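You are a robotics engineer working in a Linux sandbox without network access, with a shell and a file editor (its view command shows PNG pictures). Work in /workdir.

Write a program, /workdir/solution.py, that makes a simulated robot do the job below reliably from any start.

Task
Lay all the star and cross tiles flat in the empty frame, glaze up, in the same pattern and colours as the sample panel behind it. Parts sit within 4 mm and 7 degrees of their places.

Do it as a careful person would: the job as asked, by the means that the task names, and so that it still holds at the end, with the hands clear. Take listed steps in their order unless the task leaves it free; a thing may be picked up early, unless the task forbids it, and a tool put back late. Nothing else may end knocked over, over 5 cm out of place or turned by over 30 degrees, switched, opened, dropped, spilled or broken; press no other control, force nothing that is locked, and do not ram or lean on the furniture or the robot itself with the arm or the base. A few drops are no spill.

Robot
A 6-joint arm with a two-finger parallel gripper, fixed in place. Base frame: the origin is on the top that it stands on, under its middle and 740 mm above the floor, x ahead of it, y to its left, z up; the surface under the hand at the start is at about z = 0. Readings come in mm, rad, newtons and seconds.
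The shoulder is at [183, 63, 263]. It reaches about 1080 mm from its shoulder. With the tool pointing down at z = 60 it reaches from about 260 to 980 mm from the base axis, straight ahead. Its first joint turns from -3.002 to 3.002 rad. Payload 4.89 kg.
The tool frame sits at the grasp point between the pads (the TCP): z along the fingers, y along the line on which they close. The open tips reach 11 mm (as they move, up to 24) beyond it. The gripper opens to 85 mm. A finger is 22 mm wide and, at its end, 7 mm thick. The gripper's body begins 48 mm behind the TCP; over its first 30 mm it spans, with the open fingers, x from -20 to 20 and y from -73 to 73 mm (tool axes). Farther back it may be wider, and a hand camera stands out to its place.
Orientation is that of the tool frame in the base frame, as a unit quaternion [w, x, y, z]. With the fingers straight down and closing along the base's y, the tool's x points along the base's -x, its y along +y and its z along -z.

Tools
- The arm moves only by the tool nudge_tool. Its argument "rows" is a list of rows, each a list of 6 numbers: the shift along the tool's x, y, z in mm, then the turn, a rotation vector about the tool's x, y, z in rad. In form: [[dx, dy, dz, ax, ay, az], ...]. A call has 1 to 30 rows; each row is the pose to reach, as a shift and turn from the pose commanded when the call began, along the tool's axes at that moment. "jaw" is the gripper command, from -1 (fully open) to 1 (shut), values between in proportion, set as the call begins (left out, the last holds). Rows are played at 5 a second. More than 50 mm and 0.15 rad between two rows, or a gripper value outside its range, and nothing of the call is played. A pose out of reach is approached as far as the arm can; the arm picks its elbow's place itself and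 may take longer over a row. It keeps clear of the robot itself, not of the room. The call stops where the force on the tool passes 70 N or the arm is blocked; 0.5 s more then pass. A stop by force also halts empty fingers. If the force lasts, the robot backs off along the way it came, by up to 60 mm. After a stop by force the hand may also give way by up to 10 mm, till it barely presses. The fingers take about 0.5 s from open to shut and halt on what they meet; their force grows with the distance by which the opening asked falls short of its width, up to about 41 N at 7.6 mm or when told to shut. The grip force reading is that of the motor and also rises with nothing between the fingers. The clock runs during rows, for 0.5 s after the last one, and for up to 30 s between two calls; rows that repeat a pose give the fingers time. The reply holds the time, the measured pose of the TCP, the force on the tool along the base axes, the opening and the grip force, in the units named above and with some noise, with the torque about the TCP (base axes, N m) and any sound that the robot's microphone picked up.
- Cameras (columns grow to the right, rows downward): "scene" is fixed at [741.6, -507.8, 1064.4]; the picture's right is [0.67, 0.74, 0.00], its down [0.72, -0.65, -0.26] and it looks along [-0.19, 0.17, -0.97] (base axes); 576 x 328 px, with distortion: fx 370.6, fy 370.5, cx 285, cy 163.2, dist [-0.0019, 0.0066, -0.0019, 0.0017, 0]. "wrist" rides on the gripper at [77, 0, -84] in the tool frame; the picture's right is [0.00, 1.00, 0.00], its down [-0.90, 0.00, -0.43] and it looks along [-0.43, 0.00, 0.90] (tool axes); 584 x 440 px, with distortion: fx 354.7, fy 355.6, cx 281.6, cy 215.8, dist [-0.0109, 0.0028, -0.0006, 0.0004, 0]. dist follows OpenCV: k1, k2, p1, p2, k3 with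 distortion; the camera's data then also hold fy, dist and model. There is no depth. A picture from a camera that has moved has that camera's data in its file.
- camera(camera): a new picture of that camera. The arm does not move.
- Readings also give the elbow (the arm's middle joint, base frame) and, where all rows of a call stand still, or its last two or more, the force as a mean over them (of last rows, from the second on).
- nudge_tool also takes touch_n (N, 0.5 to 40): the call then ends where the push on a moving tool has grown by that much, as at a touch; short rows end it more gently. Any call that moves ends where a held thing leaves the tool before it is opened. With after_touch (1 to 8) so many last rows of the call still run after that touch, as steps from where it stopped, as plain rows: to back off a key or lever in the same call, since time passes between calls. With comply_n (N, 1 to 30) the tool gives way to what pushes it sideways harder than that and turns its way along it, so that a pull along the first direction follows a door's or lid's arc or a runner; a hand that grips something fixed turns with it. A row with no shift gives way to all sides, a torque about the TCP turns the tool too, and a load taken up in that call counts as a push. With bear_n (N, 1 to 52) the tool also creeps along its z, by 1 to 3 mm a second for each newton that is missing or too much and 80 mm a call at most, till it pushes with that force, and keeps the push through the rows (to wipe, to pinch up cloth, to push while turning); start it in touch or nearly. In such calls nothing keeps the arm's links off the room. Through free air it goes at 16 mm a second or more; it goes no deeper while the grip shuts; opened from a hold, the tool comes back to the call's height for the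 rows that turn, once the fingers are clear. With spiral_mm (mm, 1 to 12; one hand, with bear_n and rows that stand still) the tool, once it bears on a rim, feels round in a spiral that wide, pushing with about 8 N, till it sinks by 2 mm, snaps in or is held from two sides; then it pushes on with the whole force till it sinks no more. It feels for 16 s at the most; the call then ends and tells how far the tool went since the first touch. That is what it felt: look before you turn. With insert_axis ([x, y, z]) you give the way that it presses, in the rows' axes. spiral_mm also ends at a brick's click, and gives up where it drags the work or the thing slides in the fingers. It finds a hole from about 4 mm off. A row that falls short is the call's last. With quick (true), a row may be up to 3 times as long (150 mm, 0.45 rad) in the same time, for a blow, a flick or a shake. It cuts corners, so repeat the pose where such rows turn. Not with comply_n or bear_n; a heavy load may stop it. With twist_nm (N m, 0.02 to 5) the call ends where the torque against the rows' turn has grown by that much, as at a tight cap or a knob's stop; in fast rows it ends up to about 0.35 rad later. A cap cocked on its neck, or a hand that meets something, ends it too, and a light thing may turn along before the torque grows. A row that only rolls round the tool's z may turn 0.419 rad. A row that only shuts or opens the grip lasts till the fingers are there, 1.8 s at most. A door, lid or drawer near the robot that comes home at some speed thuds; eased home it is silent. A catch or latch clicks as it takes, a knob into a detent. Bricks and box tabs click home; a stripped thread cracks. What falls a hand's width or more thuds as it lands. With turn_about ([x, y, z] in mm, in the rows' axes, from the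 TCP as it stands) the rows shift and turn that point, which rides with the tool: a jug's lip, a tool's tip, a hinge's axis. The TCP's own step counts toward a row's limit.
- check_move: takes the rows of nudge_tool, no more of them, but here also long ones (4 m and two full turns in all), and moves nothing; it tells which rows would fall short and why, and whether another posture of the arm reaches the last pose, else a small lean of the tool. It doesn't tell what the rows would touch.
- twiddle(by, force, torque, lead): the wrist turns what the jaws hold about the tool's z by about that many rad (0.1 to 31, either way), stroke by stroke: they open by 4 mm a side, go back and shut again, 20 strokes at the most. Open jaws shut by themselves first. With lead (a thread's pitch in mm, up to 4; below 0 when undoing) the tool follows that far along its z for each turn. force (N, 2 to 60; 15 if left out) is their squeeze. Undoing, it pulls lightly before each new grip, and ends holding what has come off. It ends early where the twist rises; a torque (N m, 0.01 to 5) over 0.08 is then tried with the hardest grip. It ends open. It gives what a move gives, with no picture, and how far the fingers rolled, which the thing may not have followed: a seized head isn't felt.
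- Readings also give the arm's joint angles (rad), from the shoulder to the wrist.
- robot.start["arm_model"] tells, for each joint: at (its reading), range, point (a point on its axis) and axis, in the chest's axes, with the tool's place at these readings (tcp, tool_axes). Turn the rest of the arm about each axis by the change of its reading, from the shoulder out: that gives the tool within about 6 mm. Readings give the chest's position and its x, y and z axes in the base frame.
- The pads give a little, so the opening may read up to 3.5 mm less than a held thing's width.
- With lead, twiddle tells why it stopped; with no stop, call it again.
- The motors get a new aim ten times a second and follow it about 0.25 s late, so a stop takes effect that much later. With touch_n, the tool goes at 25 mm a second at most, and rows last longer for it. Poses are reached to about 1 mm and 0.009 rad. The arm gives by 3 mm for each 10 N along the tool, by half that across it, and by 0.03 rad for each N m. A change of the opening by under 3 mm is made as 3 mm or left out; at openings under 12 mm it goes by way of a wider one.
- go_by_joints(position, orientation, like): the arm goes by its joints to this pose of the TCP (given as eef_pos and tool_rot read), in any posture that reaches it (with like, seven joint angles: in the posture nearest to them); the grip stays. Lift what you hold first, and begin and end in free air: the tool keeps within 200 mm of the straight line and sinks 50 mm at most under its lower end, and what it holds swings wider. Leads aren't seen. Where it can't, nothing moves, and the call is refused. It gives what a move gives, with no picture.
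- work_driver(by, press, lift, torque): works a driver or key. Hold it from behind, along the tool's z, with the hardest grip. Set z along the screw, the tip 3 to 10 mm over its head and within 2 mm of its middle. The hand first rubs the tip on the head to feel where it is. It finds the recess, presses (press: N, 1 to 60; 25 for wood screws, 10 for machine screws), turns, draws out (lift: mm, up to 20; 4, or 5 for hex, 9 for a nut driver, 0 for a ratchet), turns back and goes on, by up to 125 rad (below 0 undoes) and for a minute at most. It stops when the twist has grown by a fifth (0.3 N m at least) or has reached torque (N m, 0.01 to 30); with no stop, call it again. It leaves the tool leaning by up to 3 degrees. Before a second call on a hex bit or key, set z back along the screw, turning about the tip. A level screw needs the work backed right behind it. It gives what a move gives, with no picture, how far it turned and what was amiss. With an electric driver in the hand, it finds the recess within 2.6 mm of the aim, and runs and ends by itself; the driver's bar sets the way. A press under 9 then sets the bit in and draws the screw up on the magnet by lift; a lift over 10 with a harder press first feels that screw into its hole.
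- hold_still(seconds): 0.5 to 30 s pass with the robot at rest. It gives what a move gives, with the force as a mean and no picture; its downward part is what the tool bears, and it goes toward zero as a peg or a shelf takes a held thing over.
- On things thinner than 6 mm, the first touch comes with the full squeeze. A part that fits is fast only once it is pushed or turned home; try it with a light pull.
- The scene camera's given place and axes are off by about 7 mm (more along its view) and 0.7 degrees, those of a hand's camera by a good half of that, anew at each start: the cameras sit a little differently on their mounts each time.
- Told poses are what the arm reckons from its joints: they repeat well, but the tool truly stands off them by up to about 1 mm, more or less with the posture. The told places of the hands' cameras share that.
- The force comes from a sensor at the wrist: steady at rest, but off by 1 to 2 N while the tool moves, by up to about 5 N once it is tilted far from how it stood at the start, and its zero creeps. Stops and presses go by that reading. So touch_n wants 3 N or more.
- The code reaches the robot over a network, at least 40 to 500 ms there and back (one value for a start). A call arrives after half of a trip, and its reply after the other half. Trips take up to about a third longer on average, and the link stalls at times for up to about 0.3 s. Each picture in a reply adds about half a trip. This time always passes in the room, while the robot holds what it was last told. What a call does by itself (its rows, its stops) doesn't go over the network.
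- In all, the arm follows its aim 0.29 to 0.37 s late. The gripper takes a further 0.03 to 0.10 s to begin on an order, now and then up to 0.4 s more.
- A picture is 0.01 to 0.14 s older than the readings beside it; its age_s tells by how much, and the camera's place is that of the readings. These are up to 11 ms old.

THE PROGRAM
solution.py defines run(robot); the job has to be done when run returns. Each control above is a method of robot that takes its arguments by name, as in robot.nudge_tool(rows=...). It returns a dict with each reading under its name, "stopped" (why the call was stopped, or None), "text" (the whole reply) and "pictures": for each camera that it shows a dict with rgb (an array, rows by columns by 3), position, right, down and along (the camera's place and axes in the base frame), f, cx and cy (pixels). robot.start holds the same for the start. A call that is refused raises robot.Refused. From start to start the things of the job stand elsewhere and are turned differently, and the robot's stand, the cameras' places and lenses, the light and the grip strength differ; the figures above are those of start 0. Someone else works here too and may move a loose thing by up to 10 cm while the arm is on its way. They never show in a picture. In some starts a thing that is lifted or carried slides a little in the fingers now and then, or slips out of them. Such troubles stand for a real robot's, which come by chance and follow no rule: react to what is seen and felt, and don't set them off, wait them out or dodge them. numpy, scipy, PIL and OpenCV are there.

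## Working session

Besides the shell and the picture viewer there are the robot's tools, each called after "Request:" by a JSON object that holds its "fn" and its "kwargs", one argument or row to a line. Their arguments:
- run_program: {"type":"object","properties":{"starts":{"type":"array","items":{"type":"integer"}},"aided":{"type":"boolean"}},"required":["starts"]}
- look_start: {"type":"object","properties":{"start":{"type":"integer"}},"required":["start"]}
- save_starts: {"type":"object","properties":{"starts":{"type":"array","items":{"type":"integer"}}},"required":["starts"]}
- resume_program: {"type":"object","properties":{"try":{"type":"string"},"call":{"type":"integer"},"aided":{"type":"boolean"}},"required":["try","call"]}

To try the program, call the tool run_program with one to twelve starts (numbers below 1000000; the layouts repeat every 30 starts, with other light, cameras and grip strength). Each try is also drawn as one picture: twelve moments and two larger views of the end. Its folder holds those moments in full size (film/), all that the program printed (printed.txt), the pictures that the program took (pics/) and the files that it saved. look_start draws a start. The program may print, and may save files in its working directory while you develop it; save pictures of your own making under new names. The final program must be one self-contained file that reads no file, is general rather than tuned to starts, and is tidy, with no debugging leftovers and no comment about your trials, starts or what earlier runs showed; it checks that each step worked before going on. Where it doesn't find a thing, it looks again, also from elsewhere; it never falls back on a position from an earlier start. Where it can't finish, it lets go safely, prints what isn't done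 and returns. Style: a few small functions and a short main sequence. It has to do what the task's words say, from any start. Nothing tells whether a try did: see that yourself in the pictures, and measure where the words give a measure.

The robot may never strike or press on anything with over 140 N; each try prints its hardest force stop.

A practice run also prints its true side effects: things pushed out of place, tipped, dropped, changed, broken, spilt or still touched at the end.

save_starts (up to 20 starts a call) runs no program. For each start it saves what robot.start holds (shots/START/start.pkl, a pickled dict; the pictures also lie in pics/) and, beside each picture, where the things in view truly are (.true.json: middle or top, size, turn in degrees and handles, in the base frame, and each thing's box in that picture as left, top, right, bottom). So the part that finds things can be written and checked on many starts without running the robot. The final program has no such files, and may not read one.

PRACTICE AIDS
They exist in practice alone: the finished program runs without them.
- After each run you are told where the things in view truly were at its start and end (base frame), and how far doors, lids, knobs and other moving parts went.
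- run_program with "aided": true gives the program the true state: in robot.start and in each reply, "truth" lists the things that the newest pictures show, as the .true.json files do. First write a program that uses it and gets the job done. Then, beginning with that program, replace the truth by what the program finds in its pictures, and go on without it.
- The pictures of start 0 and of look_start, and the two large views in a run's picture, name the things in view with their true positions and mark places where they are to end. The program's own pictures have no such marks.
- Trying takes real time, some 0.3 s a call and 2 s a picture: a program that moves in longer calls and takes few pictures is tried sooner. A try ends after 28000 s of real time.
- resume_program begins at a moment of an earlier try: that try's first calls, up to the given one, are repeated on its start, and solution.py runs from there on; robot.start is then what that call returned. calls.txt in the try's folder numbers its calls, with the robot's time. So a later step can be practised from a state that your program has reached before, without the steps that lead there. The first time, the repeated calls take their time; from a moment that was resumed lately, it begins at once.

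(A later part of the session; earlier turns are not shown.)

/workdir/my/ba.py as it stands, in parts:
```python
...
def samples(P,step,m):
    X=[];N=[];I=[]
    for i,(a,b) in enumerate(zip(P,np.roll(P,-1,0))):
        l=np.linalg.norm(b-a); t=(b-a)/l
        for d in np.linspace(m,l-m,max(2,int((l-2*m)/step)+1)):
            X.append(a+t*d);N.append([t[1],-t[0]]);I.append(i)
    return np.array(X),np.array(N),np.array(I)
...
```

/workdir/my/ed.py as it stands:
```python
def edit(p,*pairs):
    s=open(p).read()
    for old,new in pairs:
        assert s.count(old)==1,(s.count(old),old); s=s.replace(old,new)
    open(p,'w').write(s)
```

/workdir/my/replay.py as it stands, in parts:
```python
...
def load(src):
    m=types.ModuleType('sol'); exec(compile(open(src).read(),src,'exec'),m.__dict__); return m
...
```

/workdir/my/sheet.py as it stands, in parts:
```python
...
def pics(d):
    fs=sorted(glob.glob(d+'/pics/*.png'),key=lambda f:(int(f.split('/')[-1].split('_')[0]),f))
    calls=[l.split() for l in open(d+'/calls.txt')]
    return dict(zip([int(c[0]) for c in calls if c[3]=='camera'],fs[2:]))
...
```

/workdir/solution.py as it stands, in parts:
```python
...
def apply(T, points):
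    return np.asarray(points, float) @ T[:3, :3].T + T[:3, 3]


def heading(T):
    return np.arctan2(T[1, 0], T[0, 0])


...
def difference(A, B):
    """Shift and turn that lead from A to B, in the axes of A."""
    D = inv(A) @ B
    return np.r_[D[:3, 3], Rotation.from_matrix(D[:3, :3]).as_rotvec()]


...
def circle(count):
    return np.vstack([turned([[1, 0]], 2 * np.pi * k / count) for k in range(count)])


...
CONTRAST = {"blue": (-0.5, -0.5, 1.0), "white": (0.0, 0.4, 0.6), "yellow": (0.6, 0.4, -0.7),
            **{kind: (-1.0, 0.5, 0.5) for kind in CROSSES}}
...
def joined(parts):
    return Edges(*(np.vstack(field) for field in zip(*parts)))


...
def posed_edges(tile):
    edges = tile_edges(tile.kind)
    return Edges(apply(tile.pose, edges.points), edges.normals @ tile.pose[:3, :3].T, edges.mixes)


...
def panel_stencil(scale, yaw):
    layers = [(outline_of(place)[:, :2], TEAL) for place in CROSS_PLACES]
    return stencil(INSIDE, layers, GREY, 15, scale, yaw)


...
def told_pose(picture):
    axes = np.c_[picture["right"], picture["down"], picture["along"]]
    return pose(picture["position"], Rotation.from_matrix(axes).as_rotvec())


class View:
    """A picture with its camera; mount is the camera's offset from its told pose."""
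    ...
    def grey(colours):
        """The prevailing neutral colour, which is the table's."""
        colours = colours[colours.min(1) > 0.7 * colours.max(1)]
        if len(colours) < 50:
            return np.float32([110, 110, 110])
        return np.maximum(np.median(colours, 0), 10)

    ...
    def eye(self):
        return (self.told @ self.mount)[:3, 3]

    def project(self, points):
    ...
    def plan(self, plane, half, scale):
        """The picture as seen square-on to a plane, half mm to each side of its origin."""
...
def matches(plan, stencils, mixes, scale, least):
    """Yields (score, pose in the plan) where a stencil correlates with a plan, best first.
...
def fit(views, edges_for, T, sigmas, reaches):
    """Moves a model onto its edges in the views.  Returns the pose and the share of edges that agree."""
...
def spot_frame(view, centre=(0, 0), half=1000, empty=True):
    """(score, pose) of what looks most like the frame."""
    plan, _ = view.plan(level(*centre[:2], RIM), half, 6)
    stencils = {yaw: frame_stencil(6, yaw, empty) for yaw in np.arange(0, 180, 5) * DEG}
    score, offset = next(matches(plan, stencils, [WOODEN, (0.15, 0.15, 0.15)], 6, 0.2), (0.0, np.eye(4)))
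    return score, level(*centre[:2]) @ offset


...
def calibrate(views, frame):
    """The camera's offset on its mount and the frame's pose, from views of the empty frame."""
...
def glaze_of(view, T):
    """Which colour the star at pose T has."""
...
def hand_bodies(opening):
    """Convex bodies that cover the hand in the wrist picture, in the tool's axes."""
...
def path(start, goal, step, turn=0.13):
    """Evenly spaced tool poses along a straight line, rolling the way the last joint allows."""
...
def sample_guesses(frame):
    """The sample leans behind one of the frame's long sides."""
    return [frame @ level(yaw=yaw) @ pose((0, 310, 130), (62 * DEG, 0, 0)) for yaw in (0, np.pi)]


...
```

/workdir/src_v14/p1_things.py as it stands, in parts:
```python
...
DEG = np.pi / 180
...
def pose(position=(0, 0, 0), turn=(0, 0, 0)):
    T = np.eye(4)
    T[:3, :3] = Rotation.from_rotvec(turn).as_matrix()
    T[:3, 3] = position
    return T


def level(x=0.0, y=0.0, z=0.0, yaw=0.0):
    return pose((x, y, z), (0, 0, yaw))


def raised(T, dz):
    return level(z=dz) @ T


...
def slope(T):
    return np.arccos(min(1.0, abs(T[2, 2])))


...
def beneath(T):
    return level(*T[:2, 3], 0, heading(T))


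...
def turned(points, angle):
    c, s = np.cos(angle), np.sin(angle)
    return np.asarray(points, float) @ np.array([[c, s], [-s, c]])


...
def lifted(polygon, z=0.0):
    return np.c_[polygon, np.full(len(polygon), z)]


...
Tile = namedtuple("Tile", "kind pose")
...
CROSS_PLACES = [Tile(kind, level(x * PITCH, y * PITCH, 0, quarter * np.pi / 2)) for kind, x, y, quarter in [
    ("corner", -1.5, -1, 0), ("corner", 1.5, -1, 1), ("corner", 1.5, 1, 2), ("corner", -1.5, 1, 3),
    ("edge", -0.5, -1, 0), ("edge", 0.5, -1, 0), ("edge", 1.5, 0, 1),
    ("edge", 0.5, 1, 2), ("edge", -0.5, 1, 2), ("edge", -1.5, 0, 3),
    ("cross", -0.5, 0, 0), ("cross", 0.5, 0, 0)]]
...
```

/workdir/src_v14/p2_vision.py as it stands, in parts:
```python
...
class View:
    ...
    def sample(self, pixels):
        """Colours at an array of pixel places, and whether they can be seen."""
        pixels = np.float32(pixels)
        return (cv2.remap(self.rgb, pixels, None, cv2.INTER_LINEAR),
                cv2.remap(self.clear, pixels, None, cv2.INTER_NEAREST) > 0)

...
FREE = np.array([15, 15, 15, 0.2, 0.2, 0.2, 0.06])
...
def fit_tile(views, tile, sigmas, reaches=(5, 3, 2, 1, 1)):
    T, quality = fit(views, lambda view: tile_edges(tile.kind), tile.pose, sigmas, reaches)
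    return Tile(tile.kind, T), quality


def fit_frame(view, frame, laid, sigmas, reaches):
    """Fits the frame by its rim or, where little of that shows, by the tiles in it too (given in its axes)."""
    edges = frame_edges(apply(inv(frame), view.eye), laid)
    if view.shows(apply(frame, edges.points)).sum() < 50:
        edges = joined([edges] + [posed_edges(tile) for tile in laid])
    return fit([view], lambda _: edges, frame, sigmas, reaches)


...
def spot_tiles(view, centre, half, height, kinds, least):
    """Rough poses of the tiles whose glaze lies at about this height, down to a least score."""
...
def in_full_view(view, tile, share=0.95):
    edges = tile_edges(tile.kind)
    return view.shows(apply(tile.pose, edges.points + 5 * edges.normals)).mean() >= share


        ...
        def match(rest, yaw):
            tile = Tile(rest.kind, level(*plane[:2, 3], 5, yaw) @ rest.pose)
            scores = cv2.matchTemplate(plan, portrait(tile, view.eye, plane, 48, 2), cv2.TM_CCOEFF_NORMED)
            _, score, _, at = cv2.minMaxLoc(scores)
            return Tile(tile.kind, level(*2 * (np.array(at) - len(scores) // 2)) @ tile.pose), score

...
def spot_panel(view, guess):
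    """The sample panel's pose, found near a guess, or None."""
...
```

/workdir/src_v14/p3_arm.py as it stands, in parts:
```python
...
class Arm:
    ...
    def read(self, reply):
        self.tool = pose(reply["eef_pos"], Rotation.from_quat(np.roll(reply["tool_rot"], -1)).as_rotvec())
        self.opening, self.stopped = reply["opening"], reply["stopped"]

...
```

```bash
cd /workdir && sed -n 1,430p src/p2_vision.py
```

```text
# ---------------------------------------------------------------- seeing

def told_pose(picture):
    axes = np.c_[picture["right"], picture["down"], picture["along"]]
    return pose(picture["position"], Rotation.from_matrix(axes).as_rotvec())


class View:
    """A picture with its camera; mount is the camera's offset from its told pose."""

    def __init__(self, picture, mount=np.eye(4), hand=()):
        self.picture, self.told, self.mount = picture, told_pose(picture), mount
        rgb = np.float32(picture["rgb"])
        self.clear = np.zeros(rgb.shape[:2], np.uint8)
        self.clear[3:-3, 3:-3] = 1
        for part in hand:
            self.hide(part)
        self.rgb = rgb / self.grey(rgb[self.clear > 0][::7])

    @staticmethod
    def grey(colours):
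        """The prevailing neutral colour, which is the table's."""
        colours = colours[colours.min(1) > 0.7 * colours.max(1)]
        if len(colours) < 50:
            return np.float32([110, 110, 110])
        return np.maximum(np.median(colours, 0), 10)

    @property
    def eye(self):
        return (self.told @ self.mount)[:3, 3]

    def project(self, points):
        p = self.picture
        local = apply(inv(self.told @ self.mount), points)
        x, y = (np.clip(local[..., k] / np.maximum(local[..., 2], 1.0), -3, 3) for k in (0, 1))
        k1, k2, p1, p2, k3 = p.get("dist", np.zeros(5))
        r = np.minimum(x * x + y * y, 2.0)
        radial = 1 + r * (k1 + r * (k2 + r * k3))
        u = x * radial + 2 * p1 * x * y + p2 * (r + 2 * x * x)
        v = y * radial + p1 * (r + 2 * y * y) + 2 * p2 * x * y
        return np.stack([p["cx"] + p["f"] * u, p["cy"] + p.get("fy", p["f"]) * v], -1)

    def hide(self, corners):
        """Leave out what a convex body covers."""
        cv2.fillConvexPoly(self.clear, cv2.convexHull(np.int32(np.round(self.project(corners)))), 0)

    def erase(self, faces, where=True):
        """Paints over faces that are accounted for."""
        covered = np.zeros_like(self.clear)
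        for face in faces:
            corners = [np.int32(np.round(self.project(face)))]
            cv2.polylines(cv2.fillPoly(covered, corners, 1), corners, True, 1, 3)
        self.rgb[(covered > 0) & where] = GREY

    def sample(self, pixels):
        """Colours at an array of pixel places, and whether they can be seen."""
        pixels = np.float32(pixels)
        return (cv2.remap(self.rgb, pixels, None, cv2.INTER_LINEAR),
                cv2.remap(self.clear, pixels, None, cv2.INTER_NEAREST) > 0)

    def shows(self, points):
        return self.sample(self.project(points)[None])[1][0]

    def plan(self, plane, half, scale):
        """The picture as seen square-on to a plane, half mm to each side of its origin."""
        steps = np.arange(-2 * int(half / scale) - 1, 2 * int(half / scale) + 1) * scale / 2 + scale / 4
        x, y = np.meshgrid(steps, steps)
        colours, seen = self.sample(self.project(apply(plane, np.dstack([x, y, 0 * x]))))
        colours[~seen] = GREY
        return cv2.resize(colours, None, fx=0.5, fy=0.5, interpolation=cv2.INTER_AREA), seen[::2, ::2]


def matches(plan, stencils, mixes, scale, least):
    """Yields (score, pose in the plan) where a stencil correlates with a plan, best first.

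    The stencils go by yaw; both sides are compared in the given mixes of red, green and blue.
    """
    size = (fft.next_fast_len(len(plan) + len(stencils[0][0]) // 2, True),) * 2

    def tints(colours):
        return np.maximum(colours @ np.float32(mixes).T, 0).transpose(2, 0, 1)

    def slide(spectrum, kernel):
        full = fft.irfft2(spectrum * fft.rfft2(kernel[..., ::-1, ::-1], size), size)
        window = slice(kernel.shape[-1] // 2, kernel.shape[-1] // 2 + len(plan))
        return full[..., window, window]

    image = tints(plan)
    sums = fft.rfft2(np.concatenate([image, (image ** 2).sum(0, keepdims=True)]), size)
    scores = []
    for look, mask in stencils.values():
        look = tints(look)
        look = (look - look[:, mask > 0].mean(1)[:, None, None]) * mask
        energy, local = (look ** 2).sum(), slide(sums, mask)
        variance = local[-1] - (local[:-1] ** 2).sum(0) / mask.sum()
        scores.append(slide(sums[:-1], look).sum(0) / np.sqrt(energy * np.maximum(variance, 0.08 * energy)))
    best, yaws = np.max(scores, 0), np.array(list(stencils))[np.argmax(scores, 0)]
    rows, columns = np.nonzero((best > least) & (best == cv2.dilate(best, np.ones((11, 11)))))
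    for row, column in sorted(zip(rows, columns), key=lambda at: -best[at]):
        x, y = (np.array([column, row]) - len(plan) // 2) * scale
        yield best[row, column], level(x, y, 0, yaws[row, column])


def trace(view, edges, T, reach):
    """Looks up to reach mm across a model's edges for the picture's own.

    Returns the model's edges that were found, their pixels and directions, and how many are in view.
    """
    at = view.project(apply(T, edges.points))
    along = view.project(apply(T, edges.points + np.cross([0, 0, 1], edges.normals))) - at
    outward = view.project(apply(T, edges.points + edges.normals)) - at
    across = along[:, ::-1] * [1, -1] / np.maximum(norm(along, axis=1, keepdims=True), 1e-9)
    across *= np.sign((across * outward).sum(1, keepdims=True))
    width = np.clip(reach * np.median(norm(along, axis=1)), 2.5, 40)
    offsets = np.arange(-width, width + 0.1, 0.25)
    colours, seen = view.sample(at[:, None] + offsets[:, None] * across[:, None])
    fall = -4 * gaussian_filter1d((colours * edges.mixes[:, None]).sum(2), 3, axis=1, order=1, mode="nearest")
    crest = (fall > np.roll(fall, 1, 1)) & (fall >= np.roll(fall, -1, 1)) & seen
    peak = (fall * crest * (1 - 0.4 * abs(offsets) / width))[:, 1:-1].argmax(1) + 1
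    before, top, after = (fall[np.arange(len(at)), peak + k] for k in (-1, 0, 1))
    seen = seen[:, len(offsets) // 2 - 8:len(offsets) // 2 + 8].all(1)
    found = seen & crest[np.arange(len(at)), peak] & (top > 0.03)
    offset = offsets[peak] + 0.125 * (before - after) / np.minimum(before - 2 * top + after, -1e-9)
    pixels = at + offset[:, None] * across
    return chosen(edges, found), pixels[found], across[found], seen.sum()


def misses(view, traced, T, swell=0.0):
    """Pixels by which a model at pose T lies off the edges that were traced."""
    edges, pixels, across, _ = traced
    return ((view.project(apply(T, edges.points + swell * edges.normals)) - pixels) * across).sum(1)


def robust_solve(residuals, sigmas, spread_px, start):
    """Least squares that shrugs off outliers, with a pull of 1 / sigma on each unknown."""
    x = start.copy()
    steps = np.diag(1e-3 * sigmas)
    for _ in range(4):
        r = residuals(x)
        J = np.array([(residuals(x + step) - r) / 1e-3 for step in steps]).T
        weighted = J.T / (1 + (r / spread_px) ** 2) / spread_px ** 2
        x = x - sigmas * np.linalg.solve(weighted @ J + np.eye(len(x)), weighted @ r + x / sigmas)
    return x


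# How far a thing may be from where it was expected: shifts, turns, and swell of its outline by blur.
STEADY = np.array([1, 1, 1e-3, 1e-5, 1e-5, 0.001, 0.006])
FLAT = np.array([10, 10, 1e-3, 1e-5, 1e-5, 0.2, 0.06])
FREE = np.array([15, 15, 15, 0.2, 0.2, 0.2, 0.06])


def fit(views, edges_for, T, sigmas, reaches):
    """Moves a model onto its edges in the views.  Returns the pose and the share of edges that agree."""
    x = np.zeros(7)
    for reach in reaches:
        traces = [trace(view, edges_for(view), T @ pose(x[:3], x[3:6]), reach) for view in views]

        def residuals(x):
            moved = T @ pose(x[:3], x[3:6])
            return np.concatenate([misses(v, t, moved, x[6]) for v, t in zip(views, traces)])

        x = robust_solve(residuals, sigmas, 0.5 * reach, x)
    slack = max(0.8, 0.55 * views[0].picture["f"] / norm(views[0].eye - T[:3, 3]))
    agreement = 1 / (1 + (residuals(x) / slack) ** 4)
    return T @ pose(x[:3], x[3:6]), agreement.sum() / max(sum(t[3] for t in traces), 15)


def fit_tile(views, tile, sigmas, reaches=(5, 3, 2, 1, 1)):
    T, quality = fit(views, lambda view: tile_edges(tile.kind), tile.pose, sigmas, reaches)
    return Tile(tile.kind, T), quality


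def fit_frame(view, frame, laid, sigmas, reaches):
    """Fits the frame by its rim or, where little of that shows, by the tiles in it too (given in its axes)."""
    edges = frame_edges(apply(inv(frame), view.eye), laid)
    if view.shows(apply(frame, edges.points)).sum() < 50:
        edges = joined([edges] + [posed_edges(tile) for tile in laid])
    return fit([view], lambda _: edges, frame, sigmas, reaches)


def spot_frame(view, centre=(0, 0), half=1000, empty=True):
    """(score, pose) of what looks most like the frame."""
    plan, _ = view.plan(level(*centre[:2], RIM), half, 6)
    stencils = {yaw: frame_stencil(6, yaw, empty) for yaw in np.arange(0, 180, 5) * DEG}
    score, offset = next(matches(plan, stencils, [WOODEN, (0.15, 0.15, 0.15)], 6, 0.2), (0.0, np.eye(4)))
    return score, level(*centre[:2]) @ offset


def spot_tiles(view, centre, half, height, kinds, least):
    """Rough poses of the tiles whose glaze lies at about this height, down to a least score."""
    plane, scale = level(*centre[:2], height), 2
    plan, _ = view.plan(plane, half, scale)
    for kind in kinds:
        stencils = {yaw: tile_stencil(kind, scale, yaw) for yaw in np.arange(0, 360 / SYMMETRY[kind], 9) * DEG}
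        mix = CONTRAST["blue" if kind == "white" else kind]
        yield from (Tile(kind, plane @ T) for _, T in islice(matches(plan, stencils, [mix], scale, least), 10))


def calibrate(views, frame):
    """The camera's offset on its mount and the frame's pose, from views of the empty frame."""
    sigmas, x = np.r_[[10.0] * 3, [0.03] * 3, 30, 30, 0.2, 0.3], np.zeros(10)

    def arrange(x):
        for view in views:
            view.mount = pose(x[:3], x[3:6])
        return frame @ level(x[6], x[7], 0, x[8])

    def residuals(x):
        T = arrange(x)
        return np.concatenate([misses(v, t, T, x[9]) for v, t in zip(views, traces)])

    for reach in (14, 10, 6, 3, 1, 1):
        T = arrange(x)
        traces = [trace(view, frame_edges(apply(inv(T), view.eye)), T, reach) for view in views]
        x = robust_solve(residuals, sigmas, 0.5 * reach, x)
    quality = (abs(residuals(x)) < 0.8).sum() / max(sum(t[3] for t in traces), 100)
    return pose(x[:3], x[3:6]), arrange(x), quality


def glaze_of(view, T):
    """Which colour the star at pose T has."""
    spots = np.vstack([turned([[17, 0], [21, 0]], (k + 0.5) * np.pi / 4) for k in range(8)])
    colours, seen = view.sample(view.project(apply(T, lifted(spots)))[None])
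    if seen.sum() < 6:
        return None
    red, _, blue = np.median(colours[seen], 0)
    return "blue" if blue > 1.3 * red else "yellow" if red > 1.4 * blue else "white"


def in_full_view(view, tile, share=0.95):
    edges = tile_edges(tile.kind)
    return view.shows(apply(tile.pose, edges.points + 5 * edges.normals)).mean() >= share


def hues(colours):
    """Colours without their brightness; dark ones count as greyish."""
    return (colours + 0.2) / (colours.sum(-1, keepdims=True) + 0.6)


def browns(colours):
    """Where colours are those of wood, and where those of bare clay."""
    red, green, blue = np.moveaxis(colours, -1, 0)
    yellowness = (green - blue) / np.maximum(red - blue, 0.01)
    wooden = yellowness < np.where(red > 0.9, 0.42, 0.54)
    return wooden & (blue < 0.9 * red), ~wooden & (yellowness < 0.8) & (blue < 0.7 * red)


def portrait(tile, eye, plane, half, scale):
    """The hues of a tile on a grey ground, as a plan of a level plane shows them from eye."""
    faces = [(face, GLAZE[tile.kind]) for face in faces_of(tile, 0, 2)] + [(face, CLAY) for face in faces_of(tile, 2)]
    if apply(inv(tile.pose), eye)[2] > 0:
        faces.reverse()
    elif tile.pose[2, 2] < -0.5:
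        faces.append((faces_of(tile)[1], LIT_CLAY))
    layers = [(rectangle(2 * half, 2 * half), GREY)]
    for face, colour in faces:
        shadow = eye + (face - eye) * (plane[2, 3] - eye[2]) / (face[:, 2:] - eye[2])
        layers.append((shadow[:, :2] - plane[:2, 3], colour))
    return hues(drawing(layers, half, scale))


def likeness(view, tile):
    """How well a tile's portrait, and a band of ground round it, correlates with a view."""
    plane = level(*body_of(tile).mean(0))
    seen, drawn = hues(view.plan(plane, 48, 1.5)[0]), portrait(tile, view.eye, plane, 48, 1.5)
    near = cv2.distanceTransform(np.uint8(np.ptp(drawn, axis=2) < 0.02), cv2.DIST_L2, 3) < 10
    seen, drawn = (colours[near] - colours[near].mean(0) for colours in (seen, drawn))
    return (seen * drawn).sum() / max(norm(seen) * norm(drawn), 1e-6)


def best_of(options):
    """Of (tile, score) pairs, the one with the highest score."""
    return max(options, key=lambda option: option[1], default=(None, 0.0))


def spot_fallen(view, centre, half, kinds):
    """For each patch of bare clay round a point, the few fallen tiles that look most like it.

    A tile that is propped on something may stand at any angle, not just on one of its sides.
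    """
    ground, square = level(*centre[:2], 20), np.ones((3, 3))
    clay = np.uint8(browns(view.plan(ground, half, 2)[0])[1])
    _, _, patches, middles = cv2.connectedComponentsWithStats(cv2.dilate(cv2.erode(clay, square), square, iterations=2))
    rests = [resting(kind, 180) for kind in kinds]
    rests += [resting(kind, 90, side) for kind in kinds for side in np.arange(0, 360 / SYMMETRY[kind], 22.5)]
    for k in [k for k in np.argsort(-patches[:, cv2.CC_STAT_AREA]) if 60 < patches[k, cv2.CC_STAT_AREA] < 2000][:4]:
        plane = ground @ level(*2 * (middles[k] - len(clay) // 2))
        plan = hues(view.plan(plane, 74, 2)[0])

        def match(rest, yaw):
            tile = Tile(rest.kind, level(*plane[:2, 3], 5, yaw) @ rest.pose)
            scores = cv2.matchTemplate(plan, portrait(tile, view.eye, plane, 48, 2), cv2.TM_CCOEFF_NORMED)
            _, score, _, at = cv2.minMaxLoc(scores)
            return Tile(tile.kind, level(*2 * (np.array(at) - len(scores) // 2)) @ tile.pose), score

        options = [best_of(match(rest, yaw) for yaw in np.arange(0, 360, 15) * DEG) for rest in rests]
        yield [tile for tile, _ in sorted(options, key=lambda option: -option[1])[:4]]


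def fit_fallen(views, tile, ground=None):
    """Moves a fallen tile, freely or resting on a ground, till it looks most like the views.

    Returns it and a score.
    """
    ways = np.eye(6)
    if ground is not None:
        tile, ways = settled(tile, ground), ways[[0, 1, 5]]
    centre, x = level(*body_of(tile).mean(0)), np.zeros(len(ways))

    def moved(x):
        return Tile(tile.kind, centre @ pose(x @ ways[:, :3], x @ ways[:, 3:] / 25) @ inv(centre) @ tile.pose)

    def misfit(x):
        trial = moved(x)
        low = body_of(trial)[:, 2].min()
        unlikely = 0.002 * norm(x @ ways[:, 3:5]) + 0.005 * max(-low, low - LAID, 0)
        return unlikely - np.mean([likeness(view, trial) for view in views])

    for step in (8, 3):
        options = {"initial_simplex": x + step * np.eye(len(x) + 1, len(x)), "maxfev": 25 * len(x)}
        x = minimize(misfit, x, method="Nelder-Mead", options=options).x
    return moved(x), -misfit(x) - 0.05 * (ground is None)


def spot_panel(view, guess):
    """The sample panel's pose, found near a guess, or None."""
    plan, _ = view.plan(guess, 260, 3)
    stencils = {yaw: panel_stencil(3, yaw) for yaw in np.arange(-9, 10, 3) * DEG}
    edges = joined([posed_edges(place) for place in CROSS_PLACES])
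    for _, offset in matches(plan, stencils, [CONTRAST["cross"]], 3, 0.3):
        panel, quality = fit([view], lambda _: edges, guess @ offset, 3 * FREE, (9, 7, 5, 3, 2, 1, 1))
        if quality > 0.6:
            return panel
    return None
```

```bash
cd /workdir && cat runs/055_start204/pics/014_wrist.json; cat my/sheet.py; ls my/*.py | wc -l; grep -ln "def load\|def picture" my/*.py | head; ls shots | wc -l
```

```text
{"position": [523.6, 191.4, 328.5], "right": [-0.9997, -0.0243, 0.009], "down": [-0.0042, 0.4964, 0.8681], "along": [-0.0256, 0.8678, -0.4963], "f": 354.7, "cx": 281.6, "cy": 215.8, "fy": 355.6, "dist": [-0.0109, 0.0028, -0.0006, 0.0004, 0], "model": "radial", "age_s": 0.035}"""sheet.py run first last [columns width]: the pictures of a run between two calls"""
import cv2,glob,sys,numpy as np
def pics(d):
    fs=sorted(glob.glob(d+'/pics/*.png'),key=lambda f:(int(f.split('/')[-1].split('_')[0]),f))
    calls=[l.split() for l in open(d+'/calls.txt')]
    return dict(zip([int(c[0]) for c in calls if c[3]=='camera'],fs[2:]))
def sheet(items,n=6,w=292):
    ims=[]
    for name,f in items:
        im=cv2.resize(np.uint8(255*(cv2.imread(f)/255.)**.75),(w,w*440//584),interpolation=cv2.INTER_AREA); cv2.putText(im,str(name),(4,18),0,.6,(0,0,255),2); ims.append(im)
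    ims+=[ims[0]*0]*(-len(ims)%n)
    cv2.imwrite('my/sheet.png',np.vstack([np.hstack(ims[i:i+n]) for i in range(0,len(ims),n)]))
if __name__=='__main__':
    P=pics(sys.argv[1]); a,b=map(int,sys.argv[2:4])
    sheet([(c,f) for c,f in P.items() if a<=c<=b],*map(int,sys.argv[4:]))
112
my/pics.py
my/replay.py
my/u.py
40
```

```bash
cd /workdir && cat > my/t92.py <<'E'
import sys, json, importlib.util, glob
sys.path.insert(0,'my')
from sheet import pics
import numpy as np, cv2
def module(path='solution.py'):
    spec=importlib.util.spec_from_file_location('S',path); S=importlib.util.module_from_spec(spec); spec.loader.exec_module(S); return S
S=module(sys.argv[2] if len(sys.argv)>2 else 'solution.py')
def pic(f):
    p=json.load(open(f[:-4]+'.json')); p['rgb']=cv2.imread(f)[...,::-1].copy(); return p
CAM=np.eye(4); CAM[:3,:3]=np.c_[[0,1,0],[-.9025,0,-.4308],[-.4308,0,.9025]]; CAM[:3,3]=[77,0,-84]
def view(f,mount=np.eye(4)):
    p=pic(f); tool=S.told_pose(p)@np.linalg.inv(CAM)
    return S.View(p,mount,[S.apply(tool,b) for b in S.hand_bodies(85)])
def setup(d):
    P=pics(d); fs=[f for f in P.values() if 'wrist' in f]
    vs=[view(f) for f in fs[:4]]
    score,frame=S.spot_frame(vs[0],vs[0].eye,500)
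    mount,frame,q=S.calibrate(vs,frame)
    return fs,mount,frame,q
if __name__=='__main__':
    fs,mount,frame,q=setup(sys.argv[1]); np.set_printoptions(precision=3,suppress=True)
    print('mount',S.difference(np.eye(4),mount),'frame',frame[:3,3],S.heading(frame),q)
    g=max(S.sample_guesses(frame),key=lambda g:g[:3,3]@view(fs[4]).told[:3,2])
    ims=[]
    for f in fs[4:10:2]:
        v=view(f,mount); plan,_=v.plan(g,260,3)
        st={yaw:S.panel_stencil(3,yaw) for yaw in np.arange(-9,10,3)*S.DEG}
        edges=S.joined([S.posed_edges(p) for p in S.CROSS_PLACES])
        print(f,'grey',v.grey(np.float32(v.picture['rgb'])[v.clear>0][::7]))
        im=np.ascontiguousarray(v.picture['rgb'][...,::-1])
        for k,(s,o) in enumerate(S.matches(plan,st,[S.CONTRAST['cross']],3,0.15)):
            if k>2: break
            T,qq=S.fit([v],lambda _:edges,g@o,3*S.FREE,(9,7,5,3,2,1,1))
            print('  ',round(s,2),o[:2,3],round(qq,2),S.difference(g,T),[S.glaze_of(v,T@p) for p in S.STAR_PLACES])
            if k==0:
                im=cv2.resize(im,None,fx=2,fy=2,interpolation=cv2.INTER_CUBIC)
                for TT,c in ((g@o,(0,0,255)),(T,(255,0,255))):
                    for u in v.project(S.apply(TT,edges.points)): cv2.circle(im,(int(2*u[0]+.5),int(2*u[1]+.5)),1,c,-1)
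                c=v.project((g@o)[:3,3])*2; ims.append(cv2.getRectSubPix(im,(560,440),(float(c[0]),float(c[1]))))
    cv2.imwrite('my/o.png',np.hstack(ims))
E
python3 my/t92.py runs/055_start204
```

```text
mount [-2.219  1.327  9.151 -0.011  0.001 -0.004] frame [526.048 170.992   0.   ] 0.02660112798323132 0.9942028985507246
runs/055_start204/pics/014_wrist.png grey [114. 106.  96.]
   0.3 [ 6. 18.] 0.71 [ 12.455  23.296 -38.088   0.013   0.003  -0.008] ['white', 'yellow', 'blue', 'blue', 'yellow', 'white']
   0.24 [84. 15.] 0.59 [ 92.611  22.805 -39.309  -0.003  -0.05   -0.013] ['yellow', 'blue', 'white', 'yellow', 'white', 'white']
   0.24 [ 6. 93.] 0.17 [ 5.669 92.441 -6.343 -0.223  0.117 -0.007] ['blue', 'yellow', 'white', 'white', 'white', 'white']
runs/055_start204/pics/021_wrist.png grey [105. 100.  90.]
   0.31 [-9. 21.] 0.3 [-17.537  18.963  19.563   0.042   0.137  -0.001] ['blue', 'yellow', 'blue', 'blue', 'yellow', 'white']
   0.26 [69. 21.] 0.56 [ 93.673  22.697 -40.37   -0.004  -0.029  -0.014] ['yellow', 'blue', 'white', 'yellow', 'white', 'white']
   0.25 [-78.  36.] 0.58 [-67.041  24.998 -42.083   0.003  -0.007  -0.014] ['white', 'white', 'yellow', 'white', 'blue', 'yellow']
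runs/055_start204/pics/029_wrist.png grey [115. 108.  98.]
   0.31 [12. 18.] 0.36 [ 15.134  21.507 -20.041   0.078   0.184   0.004] ['white', 'yellow', 'blue', 'blue', 'yellow', 'white']
   0.27 [90. 18.] 0.58 [ 92.922  23.194 -38.45   -0.008  -0.052  -0.012] ['yellow', 'blue', 'white', 'yellow', 'white', 'white']
   0.26 [12. 93.] 0.17 [ 14.898  93.87  -10.62   -0.179   0.205  -0.013] ['blue', 'yellow', 'white', 'white', 'white', 'white']
```

View /workdir/my/o.png

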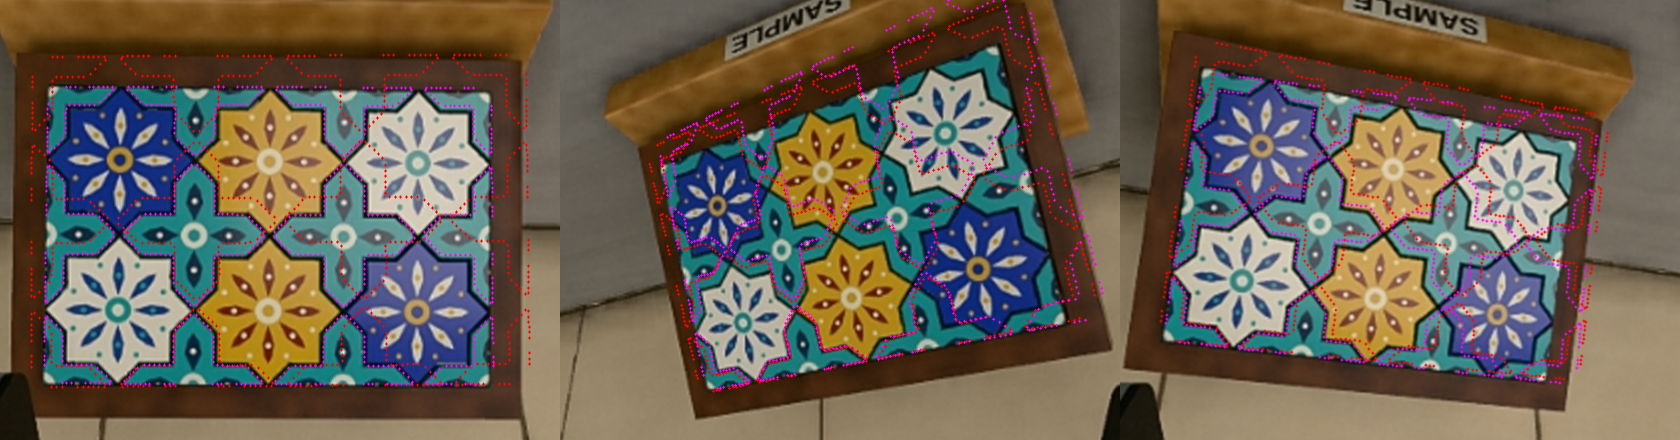

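```bash
cd /workdir && cat > my/t93.py <<'E'
import sys,glob,pickle,time; sys.argv=sys.argv[:1]+['x']+sys.argv[1:]
sys.path.insert(0,'my')
from t92 import *
from multiprocessing import Pool
np.set_printoptions(precision=2,suppress=True)
def one(d):
    fs=[f for f in pics(d).values() if 'wrist' in f]
    for first in (0,1,2):
        vs=[view(f) for f in fs[first:first+4]]
        score,frame=S.spot_frame(vs[0],vs[0].eye,500)
        mount,frame,q=S.calibrate(vs,frame)
        if q>0.9: break
    f=fs[first+4]; v=view(f,mount)
    g=max(S.sample_guesses(frame),key=lambda g:(g[:3,3]-frame[:3,3])@v.told[:3,2])
    st={yaw:S.panel_stencil(3,yaw) for yaw in np.arange(-9,10,3)*S.DEG}
    edges=S.joined([S.posed_edges(p) for p in S.CROSS_PLACES])
    c=[]
    for dz in range(-90,91,15):
        G=g@S.level(z=dz)
        c+=[(s,dz,G@o) for s,o in S.islice(S.matches(v.plan(G,260,3)[0],st,[S.CONTRAST['cross']],3,0.15),3)]
    c.sort(key=lambda c:-c[0])
    T,qq=S.fit([v],lambda _:edges,c[0][2],3*S.FREE,(9,7,5,3,2,1,1))
    shifted=max(S.fit([v],lambda _:edges,T@S.level(x,y),3*S.FREE,(9,7,5,3,2,1,1))[1] for x,y in((80,0),(-80,0),(0,80),(0,-80)))
    at0=max(s for s,dz,_ in c if dz==0); other=max(s for s,dz,G in c if np.linalg.norm(S.difference(T,G)[:2])>45)
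    rel=np.linalg.inv(S.beneath(g)@S.level(0,-310))@T
    print(d[5:],'cal %.2f'%q,'score@0 %.2f best %.2f other %.2f'%(at0,c[0][0],other),'q %.2f shifted %.2f'%(qq,shifted),rel[:3,3].round(),'yaw %.1f tilt %.1f'%(np.degrees(S.heading(rel)),np.degrees(S.slope(T))),flush=True)
    return d,f,mount,frame,g,T
if __name__=='__main__':
    ds=sorted(glob.glob('runs/05[345]_start*'))
    with Pool(2) as p: R=p.map(one,ds)
    pickle.dump(R,open('my/samples.pkl','wb'))
E
OMP_NUM_THREADS=1 timeout 550 python3 my/t93.py
```

```text
053_start189 cal 0.98 score@0 0.74 best 0.74 other 0.50 q 0.90 shifted 0.57 [ -0. 309. 132.] yaw -0.0 tilt 62.1
053_start183 cal 0.97 score@0 0.67 best 0.67 other 0.51 q 0.89 shifted 0.56 [ 21. 301. 132.] yaw -3.5 tilt 61.8
053_start190 cal 1.00 score@0 0.67 best 0.73 other 0.52 q 0.89 shifted 0.57 [  9. 319. 132.] yaw -0.4 tilt 62.2
053_start186 cal 0.98 score@0 0.36 best 0.67 other 0.50 q 0.90 shifted 0.59 [ 30. 348. 133.] yaw -5.9 tilt 62.2
053_start191 cal 0.99 score@0 0.72 best 0.72 other 0.48 q 0.92 shifted 0.57 [  0. 309. 132.] yaw -0.2 tilt 62.1
053_start187 cal 0.97 score@0 0.54 best 0.70 other 0.51 q 0.89 shifted 0.58 [ 20. 327. 133.] yaw -2.8 tilt 62.0
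053_start188 cal 0.99 score@0 0.66 best 0.72 other 0.51 q 0.88 shifted 0.57 [ -6. 319. 132.] yaw 1.3 tilt 62.1
053_start194 cal 1.00 score@0 0.75 best 0.75 other 0.51 q 0.89 shifted 0.56 [ -0. 310. 133.] yaw -1.0 tilt 62.2
054_start199 cal 1.00 score@0 0.51 best 0.76 other 0.50 q 0.89 shifted 0.57 [-12. 330. 133.] yaw 0.7 tilt 62.1
053_start195 cal 1.00 score@0 0.44 best 0.66 other 0.51 q 0.92 shifted 0.58 [ 19. 284. 132.] yaw -3.4 tilt 62.0
054_start210 cal 0.96 score@0 0.71 best 0.71 other 0.50 q 0.93 shifted 0.58 [-10. 313. 132.] yaw -0.2 tilt 61.9
054_start197 cal 0.96 score@0 0.37 best 0.75 other 0.52 q 0.86 shifted 0.55 [ -6. 340. 132.] yaw -0.1 tilt 62.4
054_start211 cal 0.99 score@0 0.73 best 0.73 other 0.51 q 0.92 shifted 0.57 [  3. 308. 132.] yaw -0.6 tilt 62.0
054_start198 cal 1.00 score@0 0.60 best 0.73 other 0.52 q 0.91 shifted 0.57 [ -2. 323. 132.] yaw 1.0 tilt 62.2
054_start214 cal 0.98 score@0 0.34 best 0.68 other 0.50 q 0.89 shifted 0.57 [ 11. 348. 132.] yaw -2.4 tilt 62.3
055_start202 cal 0.98 score@0 0.54 best 0.72 other 0.50 q 0.90 shifted 0.57 [-10. 327. 133.] yaw 0.9 tilt 62.1
054_start215 cal 1.00 score@0 0.73 best 0.73 other 0.49 q 0.93 shifted 0.58 [ -1. 309. 132.] yaw -0.1 tilt 61.9
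055_start203 cal 0.98 score@0 0.64 best 0.71 other 0.51 q 0.92 shifted 0.57 [ 17. 319. 133.] yaw -2.1 tilt 62.0
054_start222 cal 0.99 score@0 0.51 best 0.69 other 0.53 q 0.88 shifted 0.57 [ 37. 334. 132.] yaw -5.1 tilt 62.1
055_start204 cal 0.99 score@0 0.30 best 0.71 other 0.51 q 0.92 shifted 0.59 [ 13. 358. 132.] yaw -1.4 tilt 62.0
054_start226 cal 0.99 score@0 0.73 best 0.73 other 0.52 q 0.91 shifted 0.57 [ 13. 306. 132.] yaw -1.0 tilt 62.1
055_start205 cal 0.99 score@0 0.34 best 0.70 other 0.50 q 0.90 shifted 0.60 [ 16. 348. 133.] yaw -2.3 tilt 62.3
055_start207 cal 1.00 score@0 0.37 best 0.71 other 0.51 q 0.86 shifted 0.55 [ -5. 341. 132.] yaw -0.9 tilt 62.3
055_start236 cal 0.99 score@0 0.66 best 0.72 other 0.50 q 0.88 shifted 0.56 [-20. 319. 133.] yaw 3.8 tilt 62.2
055_start208 cal 0.97 score@0 0.60 best 0.75 other 0.52 q 0.86 shifted 0.58 [ -4. 324. 133.] yaw -1.1 tilt 62.2
055_start239 cal 0.99 score@0 0.75 best 0.75 other 0.50 q 0.90 shifted 0.57 [ -5. 309. 132.] yaw 1.3 tilt 61.9
055_start230 cal 0.99 score@0 0.50 best 0.70 other 0.52 q 0.91 shifted 0.57 [ 11. 289. 132.] yaw -3.5 tilt 62.1
055_start231 cal 0.97 score@0 0.69 best 0.70 other 0.51 q 0.91 shifted 0.58 [ 12. 317. 132.] yaw -0.5 tilt 62.1multiprocessing.pool.RemoteTraceback: 
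"""
Traceback (most recent call last):
  File "/workdir/my/t93.py", line 22, in one
    T,qq=S.fit([v],lambda _:edges,c[0][2],3*S.FREE,(9,7,5,3,2,1,1))
                                  ~^^^
IndexError: list index out of range
"""

The above exception was the direct cause of the following exception:

Traceback (most recent call last):
  File "/workdir/my/t93.py", line 30, in <module>
    with Pool(2) as p: R=p.map(one,ds)
                         ~~~~~^^^^^^^^
IndexError: list index out of range
```

```bash
cd /workdir && python3 - <<'E'
import sys; sys.path.insert(0,'my')
from ed import edit
edit('src/p2_vision.py',('''    """The sample panel's pose, found near a guess, or None."""
    plan, _ = view.plan(guess, 260, 3)
    stencils = {yaw: panel_stencil(3, yaw) for yaw in np.arange(-9, 10, 3) * DEG}
    edges = joined([posed_edges(place) for place in CROSS_PLACES])
    for _, offset in matches(plan, stencils, [CONTRAST["cross"]], 3, 0.3):
        panel, quality = fit([view], lambda _: edges, guess @ offset, 3 * FREE, (9, 7, 5, 3, 2, 1, 1))
        if quality > 0.6:
            return panel
    return None
''','''    """The sample panel's pose, found beside, before or behind a guess, or None.

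    As the pattern repeats, a fit that is off by a tile still agrees with over half of the edges.
    """
    stencils = {yaw: panel_stencil(3, yaw) for yaw in np.arange(-9, 10, 3) * DEG}
    planes = [guess @ level(z=depth) for depth in range(-160, 141, 20)]
    roughs = [(score, plane @ offset) for plane in planes
              for score, offset in matches(view.plan(plane, 280, 3)[0], stencils, [CONTRAST["cross"]], 3, 0.3)]
    edges = joined([posed_edges(place) for place in CROSS_PLACES])
    for _, rough in sorted(roughs, key=lambda match: -match[0])[:8]:
        panel, quality = fit([view], lambda _: edges, rough, 3 * FREE, (9, 7, 5, 3, 2, 1, 1))
        if quality > 0.72:
            return panel
    return None
'''))
E
(cd src && cat p1_things.py p2_vision.py p3_arm.py p4_job.py > ../my/cand.py)
cat > my/t94.py <<'E'
import sys,glob,pickle,time; sys.argv=[sys.argv[0],'x','my/cand.py']+sys.argv[1:]
sys.path.insert(0,'my')
from t92 import *
from multiprocessing import Pool
np.set_printoptions(precision=2,suppress=True)
def colours(v,T):
    out=[]
    spots=np.vstack([S.turned([[17,0],[21,0]],(k+.5)*np.pi/4) for k in range(8)])
    for p in S.STAR_PLACES:
        c,seen=v.sample(v.project(S.apply(T@p,S.lifted(spots)))[None]); r,_,b=np.median(c[seen],0); out.append(b/r)
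    return out
def one(d):
  try:
    fs=[f for f in pics(d).values() if 'wrist' in f]
    k=next(i for i,f in enumerate(fs) if i>=3 and pic(f)['along'][2]>-0.7)
    vs=[view(f) for f in fs[max(k-4,0):k]]
    score,frame=S.spot_frame(vs[0],vs[0].eye,500)
    mount,frame,q=S.calibrate(vs,frame)
    for f in fs[k:k+2]:
        v=view(f,mount)
        g=max(S.sample_guesses(frame),key=lambda g:(g[:3,3]-frame[:3,3])@v.told[:3,2])
        t=time.process_time(); T=S.spot_panel(v,g); t=time.process_time()-t
        if T is not None: break
    if T is None: print(d,'NONE',q,flush=True); return None
    edges=S.joined([S.posed_edges(p) for p in S.CROSS_PLACES])
    qq=S.fit([v],lambda _:edges,T,3*S.FREE,(1,))[1]
    rng=np.random.default_rng(int(d.split('start')[1])); res=''
    for _ in range(N):
        a=rng.uniform(0,6.3); G=S.beneath(g)@S.level(0,-310)@S.level(100*np.cos(a),100*np.sin(a),0,rng.uniform(-.15,.15))@S.pose((0,310,130),(62*S.DEG,0,0))
        U=S.spot_panel(v,G); res+='-' if U is None else '.' if np.linalg.norm(S.difference(T,U)[:3])<6 else 'X'
    return d,q,qq,t,res,colours(v,T),[S.glaze_of(v,T@p) for p in S.STAR_PLACES],f!=fs[k]
  except Exception as e: print(d,'ERR',repr(e),flush=True)
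N=int(sys.argv[4])
if __name__=='__main__':
    ds=sorted(glob.glob(sys.argv[3]))
    with Pool(2) as p: R=[r for r in p.map(one,ds,1) if r]
    print(len(R),'of',len(ds),'second look',sum(r[7] for r in R),'cal min %.2f'%min(r[1] for r in R),'q min %.2f'%min(r[2] for r in R),'cpu max %.1f'%max(r[3] for r in R))
    print(' '.join(r[4] for r in R))
    from collections import Counter
    print(Counter(tuple(r[6]) for r in R))
    for kind in S.STARS:
        x=[c for r in R for c,k in zip(r[5],r[6]) if k==kind]; print(kind,'blue/red %.2f..%.2f'%(min(x),max(x)))
E
OMP_NUM_THREADS=1 timeout 560 python3 my/t94.py 'runs/05[345]_start*' 6
```

```text
runs/054_start199 ERR StopIteration()
29 of 30 second look 0 cal min 0.96 q min 0.86 cpu max 0.4
...... ...... ...... ...... ...... ...... ...... ...... ...... ...... ...... ...... ...... ...... ...... ...... ...... ...... ...... ...... ...... ...... ...... ...... ...... ...... ...... ...... ......
Counter({('white', 'yellow', 'blue', 'blue', 'yellow', 'white'): 29})
blue blue/red 1.96..21.80
white blue/red 1.00..1.26
yellow blue/red 0.12..0.50
```

```bash
cd /workdir && sed -i "s/pic(f)\['along'\]\[2\]>-0.7/pic(f)['along'][2]>-0.8/" my/t94.py && ls -d runs/*_start* | wc -l && OMP_NUM_THREADS=1 timeout 570 python3 my/t94.py 'runs/0[1-5]*_start*' 0 2>&1 | tail -60 | cut -c1-200 | grep -v IndexError | grep -v '^ *$' | tail -32
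```

```text
245
runs/019_start38 ERR StopIteration()
runs/023_start49 ERR StopIteration()
runs/024_start49 ERR StopIteration()
runs/025_start45 ERR StopIteration()
runs/026_start49 ERR StopIteration()
runs/027_start45 ERR StopIteration()
runs/030_start73 ERR StopIteration()
runs/031_start94 ERR StopIteration()
runs/038_start110 ERR FileNotFoundError(2, 'No such file or directory')
runs/038_start111 ERR FileNotFoundError(2, 'No such file or directory')
runs/038_start116 ERR FileNotFoundError(2, 'No such file or directory')
runs/038_start119 ERR FileNotFoundError(2, 'No such file or directory')
runs/038_start150 ERR FileNotFoundError(2, 'No such file or directory')
runs/038_start151 ERR FileNotFoundError(2, 'No such file or directory')
runs/038_start152 ERR FileNotFoundError(2, 'No such file or directory')
runs/038_start154 ERR FileNotFoundError(2, 'No such file or directory')
runs/038_start155 ERR FileNotFoundError(2, 'No such file or directory')
runs/038_start162 ERR FileNotFoundError(2, 'No such file or directory')
runs/038_start166 ERR FileNotFoundError(2, 'No such file or directory')
runs/038_start169 ERR FileNotFoundError(2, 'No such file or directory')
runs/042_start181 ERR StopIteration()
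runs/047_start15 NONE 0.0
runs/046_start0 NONE 0.9547738693467337
runs/050_start24 ERR StopIteration()
runs/051_start6 ERR StopIteration()
runs/052_start6 NONE 0.9592476489028213
208 of 234 second look 0 cal min 0.93 q min 0.83 cpu max 0.4
Counter({('white', 'yellow', 'blue', 'blue', 'yellow', 'white'): 208})
blue blue/red 1.96..24.80
white blue/red 0.99..1.28
yellow blue/red 0.08..0.51
```

```bash
cd /workdir && cat > my/t95.py <<'E'
# colour ratios of the laid stars in the last two views, and of loose stars in survey views
import sys,glob; sys.argv=[sys.argv[0],'x','my/cand.py']+sys.argv[1:]
sys.path.insert(0,'my')
from t92 import *
from multiprocessing import Pool
spots=np.vstack([S.turned([[17,0],[21,0]],(k+.5)*np.pi/4) for k in range(8)])
def one(d):
  out=[]
  try:
    fs=[f for f in pics(d).values() if 'wrist' in f]
    k=next(i for i,f in enumerate(fs) if i>=3 and pic(f)['along'][2]>-0.8)
    vs=[view(f) for f in fs[max(k-4,0):k]]
    score,frame=S.spot_frame(vs[0],vs[0].eye,500)
    mount,frame,q=S.calibrate(vs,frame)
    if q<.9: return out
    for f in fs[k+1:k+7]+fs[-14::2]:
        v=view(f,mount); c=v.eye+v.told[:3,2]*v.eye[2]/-v.told[2,2]
        for h in (S.THICK,S.LAID):
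            for t in S.spot_tiles(v,c,220,h,S.STARS,0.55):
                t,qq=S.fit_tile([v],t,S.FLAT)
                if qq>0.8 and S.in_full_view(v,t):
                    col,seen=v.sample(v.project(S.apply(t.pose,S.lifted(spots)))[None]); r,g,b=np.median(col[seen],0)
                    out.append((t.kind,b/r,r,g,b,f,qq))
  except Exception as e: pass
  return out
if __name__=='__main__':
    ds=sorted(glob.glob(sys.argv[3]))
    with Pool(2) as p: R=[r for rs in p.map(one,ds,1) for r in rs]
    for kind in S.STARS:
        x=np.array([r[1] for r in R if r[0]==kind]); print(kind,len(x),np.percentile(x,[0,.5,2,50,98,99.5,100]).round(2))
    for r in sorted(R,key=lambda r:r[1]):
        if 1.2<r[1]<1.9 or .6<r[1]<.85: print(r[0],np.round(r[1:5],2),r[5],round(r[6],2))
E
OMP_NUM_THREADS=1 timeout 570 python3 my/t95.py 'runs/05[345]_start*' | head -40
```

```text
blue 189 [ 1.9   1.93  2.14  8.75 41.02 63.37 82.96]
white 174 [0.9  0.91 0.92 0.96 1.02 1.09 1.11]
yellow 354 [0.01 0.03 0.05 0.93 1.02 1.09 1.12]
```

```bash
cd /workdir && python3 - <<'E'
import sys; sys.path.insert(0,'my')
from ed import edit
edit('src/p2_vision.py',('"blue" if blue > 1.3 * red else "yellow" if red > 1.4 * blue else "white"','"blue" if blue > 1.55 * red else "yellow" if red > 1.45 * blue else "white"'))
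E
(cd src && cat p1_things.py p2_vision.py p3_arm.py p4_job.py > ../my/cand.py)
cat > my/t96.py <<'E'
# margins of the checks on the frame: first glimpse, tracking and re-finding when full
import sys,glob; sys.argv=[sys.argv[0],'x','my/cand.py']+sys.argv[1:]
sys.path.insert(0,'my')
from t92 import *
from multiprocessing import Pool
laid=[S.Tile(t.kind,S.raised(t.pose,S.LAID)) for t in S.CROSS_PLACES]
def one(d):
  try:
    if 'All tiles' not in open(d+'/printed.txt').read(): return
    fs=[f for f in pics(d).values() if 'wrist' in f]
    k=next(i for i,f in enumerate(fs) if i>=3 and pic(f)['along'][2]>-0.8)
    vs=[view(f) for f in fs[max(k-4,0):k]]
    s1,frame=S.spot_frame(vs[0],vs[0].eye,500)
    mount,frame,q=S.calibrate(vs,frame)
    if q<.9: return
    s0=max(S.spot_frame(S.View(pic(d+f'/pics/000_{c}.png')))[0] for c in ('scene','wrist'))
    out=[]
    for f in fs[-2:]:
        v=view(f,mount); s,rough=S.spot_frame(v,frame[:3,3],350,False)
        rough=rough@S.level(yaw=np.pi*(rough[:3,0]@frame[:3,0]<0))
        out.append((S.fit_frame(v,frame,laid,S.STEADY,(4,2,1,1))[1],S.fit_frame(v,rough,laid,S.FLAT,(8,4,2,1,1))[1]))
    return d,s0,s1,k,*np.max(out,0),*np.min(out,0)
  except Exception as e: pass
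if __name__=='__main__':
    ds=sorted(glob.glob(sys.argv[3]))
    with Pool(2) as p: R=[r for r in p.map(one,ds,1) if r]
    A=np.array([r[1:] for r in R]); print(len(R))
    for n,c in zip('start-glimpse near-glimpse views track-best refind-best track-worst refind-worst'.split(),A.T): print(n,np.percentile(c,[0,1,5,50,100]).round(2))
    for r in R:
        if r[5]<.8 or r[6]<.6 or r[2]<.62: print(r[0],np.round(r[1:],2))
E
OMP_NUM_THREADS=1 timeout 570 python3 my/t96.py 'runs/0[2-5]*_start*' | head -40
```

```text
173
start-glimpse [0.52 0.6  0.71 0.86 0.91]
near-glimpse [0.58 0.66 0.71 0.81 0.89]
views [3. 3. 4. 4. 7.]
track-best [0.06 0.55 0.82 0.99 1.  ]
refind-best [0.95 0.95 0.97 1.   1.  ]
track-worst [0.05 0.42 0.8  0.96 1.  ]
refind-worst [0.91 0.93 0.96 0.99 1.  ]
runs/031_start90 [0.87 0.77 4.   0.06 1.   0.05 0.99]
runs/031_start97 [0.85 0.58 3.   0.99 1.   0.85 0.99]
runs/033_start129 [0.89 0.83 4.   0.67 0.95 0.54 0.94]
runs/044_start8 [0.85 0.86 4.   0.24 0.99 0.11 0.98]
```

```bash
cd /workdir && cat > my/t97.py <<'E'
import sys,glob,json; sys.path.insert(0,'my')
from sheet import *
from collections import Counter
C=Counter()
for d in sorted(glob.glob('runs/0[2-5]*_start*')):
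    try:
        if 'All tiles' not in open(d+'/printed.txt').read(): continue
        P=pics(d); z=[(json.load(open(f[:-4]+'.json'))['along'][2] if 'wrist' in f else 9) for f in list(P.values())[:10]]
    except Exception: continue
    k=next((i for i,a in enumerate(z) if i>=3 and -0.8<a<1),None); C[k]+=1
    if k!=4: print(d,k,np.round(z,2))
print(C)
E
python3 my/t97.py
```

```text
runs/031_start97 3 [-0.86 -1.   -0.86 -0.49 -1.   -1.   -1.   -0.99 -1.   -0.9 ]
runs/035_start29 8 [-0.91 -0.86  9.   -0.94 -1.   -0.96 -0.91 -0.86 -0.49 -0.99]
runs/037_start80 3 [-0.96 -0.91 -0.86 -0.49 -1.   -1.   -1.   -1.   -1.   -0.9 ]
runs/042_start181 None [-0.86 -0.99 -0.99 -0.86 -1.   -0.9  -0.9  -0.91 -0.96 -0.99]
runs/044_start29 8 [-0.91 -0.86  9.   -0.94 -1.   -0.96 -0.91 -0.86 -0.49 -1.  ]
runs/052_start6 None [-0.91 -1.   -0.86 -0.99 -0.91 -0.86 -1.   -1.   -1.   -0.99]
runs/053_start193 6 [ 9.   -0.9  -1.   -0.86 -0.99 -0.86 -0.49 -0.99 -1.   -1.  ]
runs/054_start212 3 [-0.96 -0.91 -0.86 -0.49 -0.99 -1.   -1.   -1.   -1.   -0.9 ]
Counter({4: 167, 3: 3, 8: 2, None: 2, 6: 1})
```

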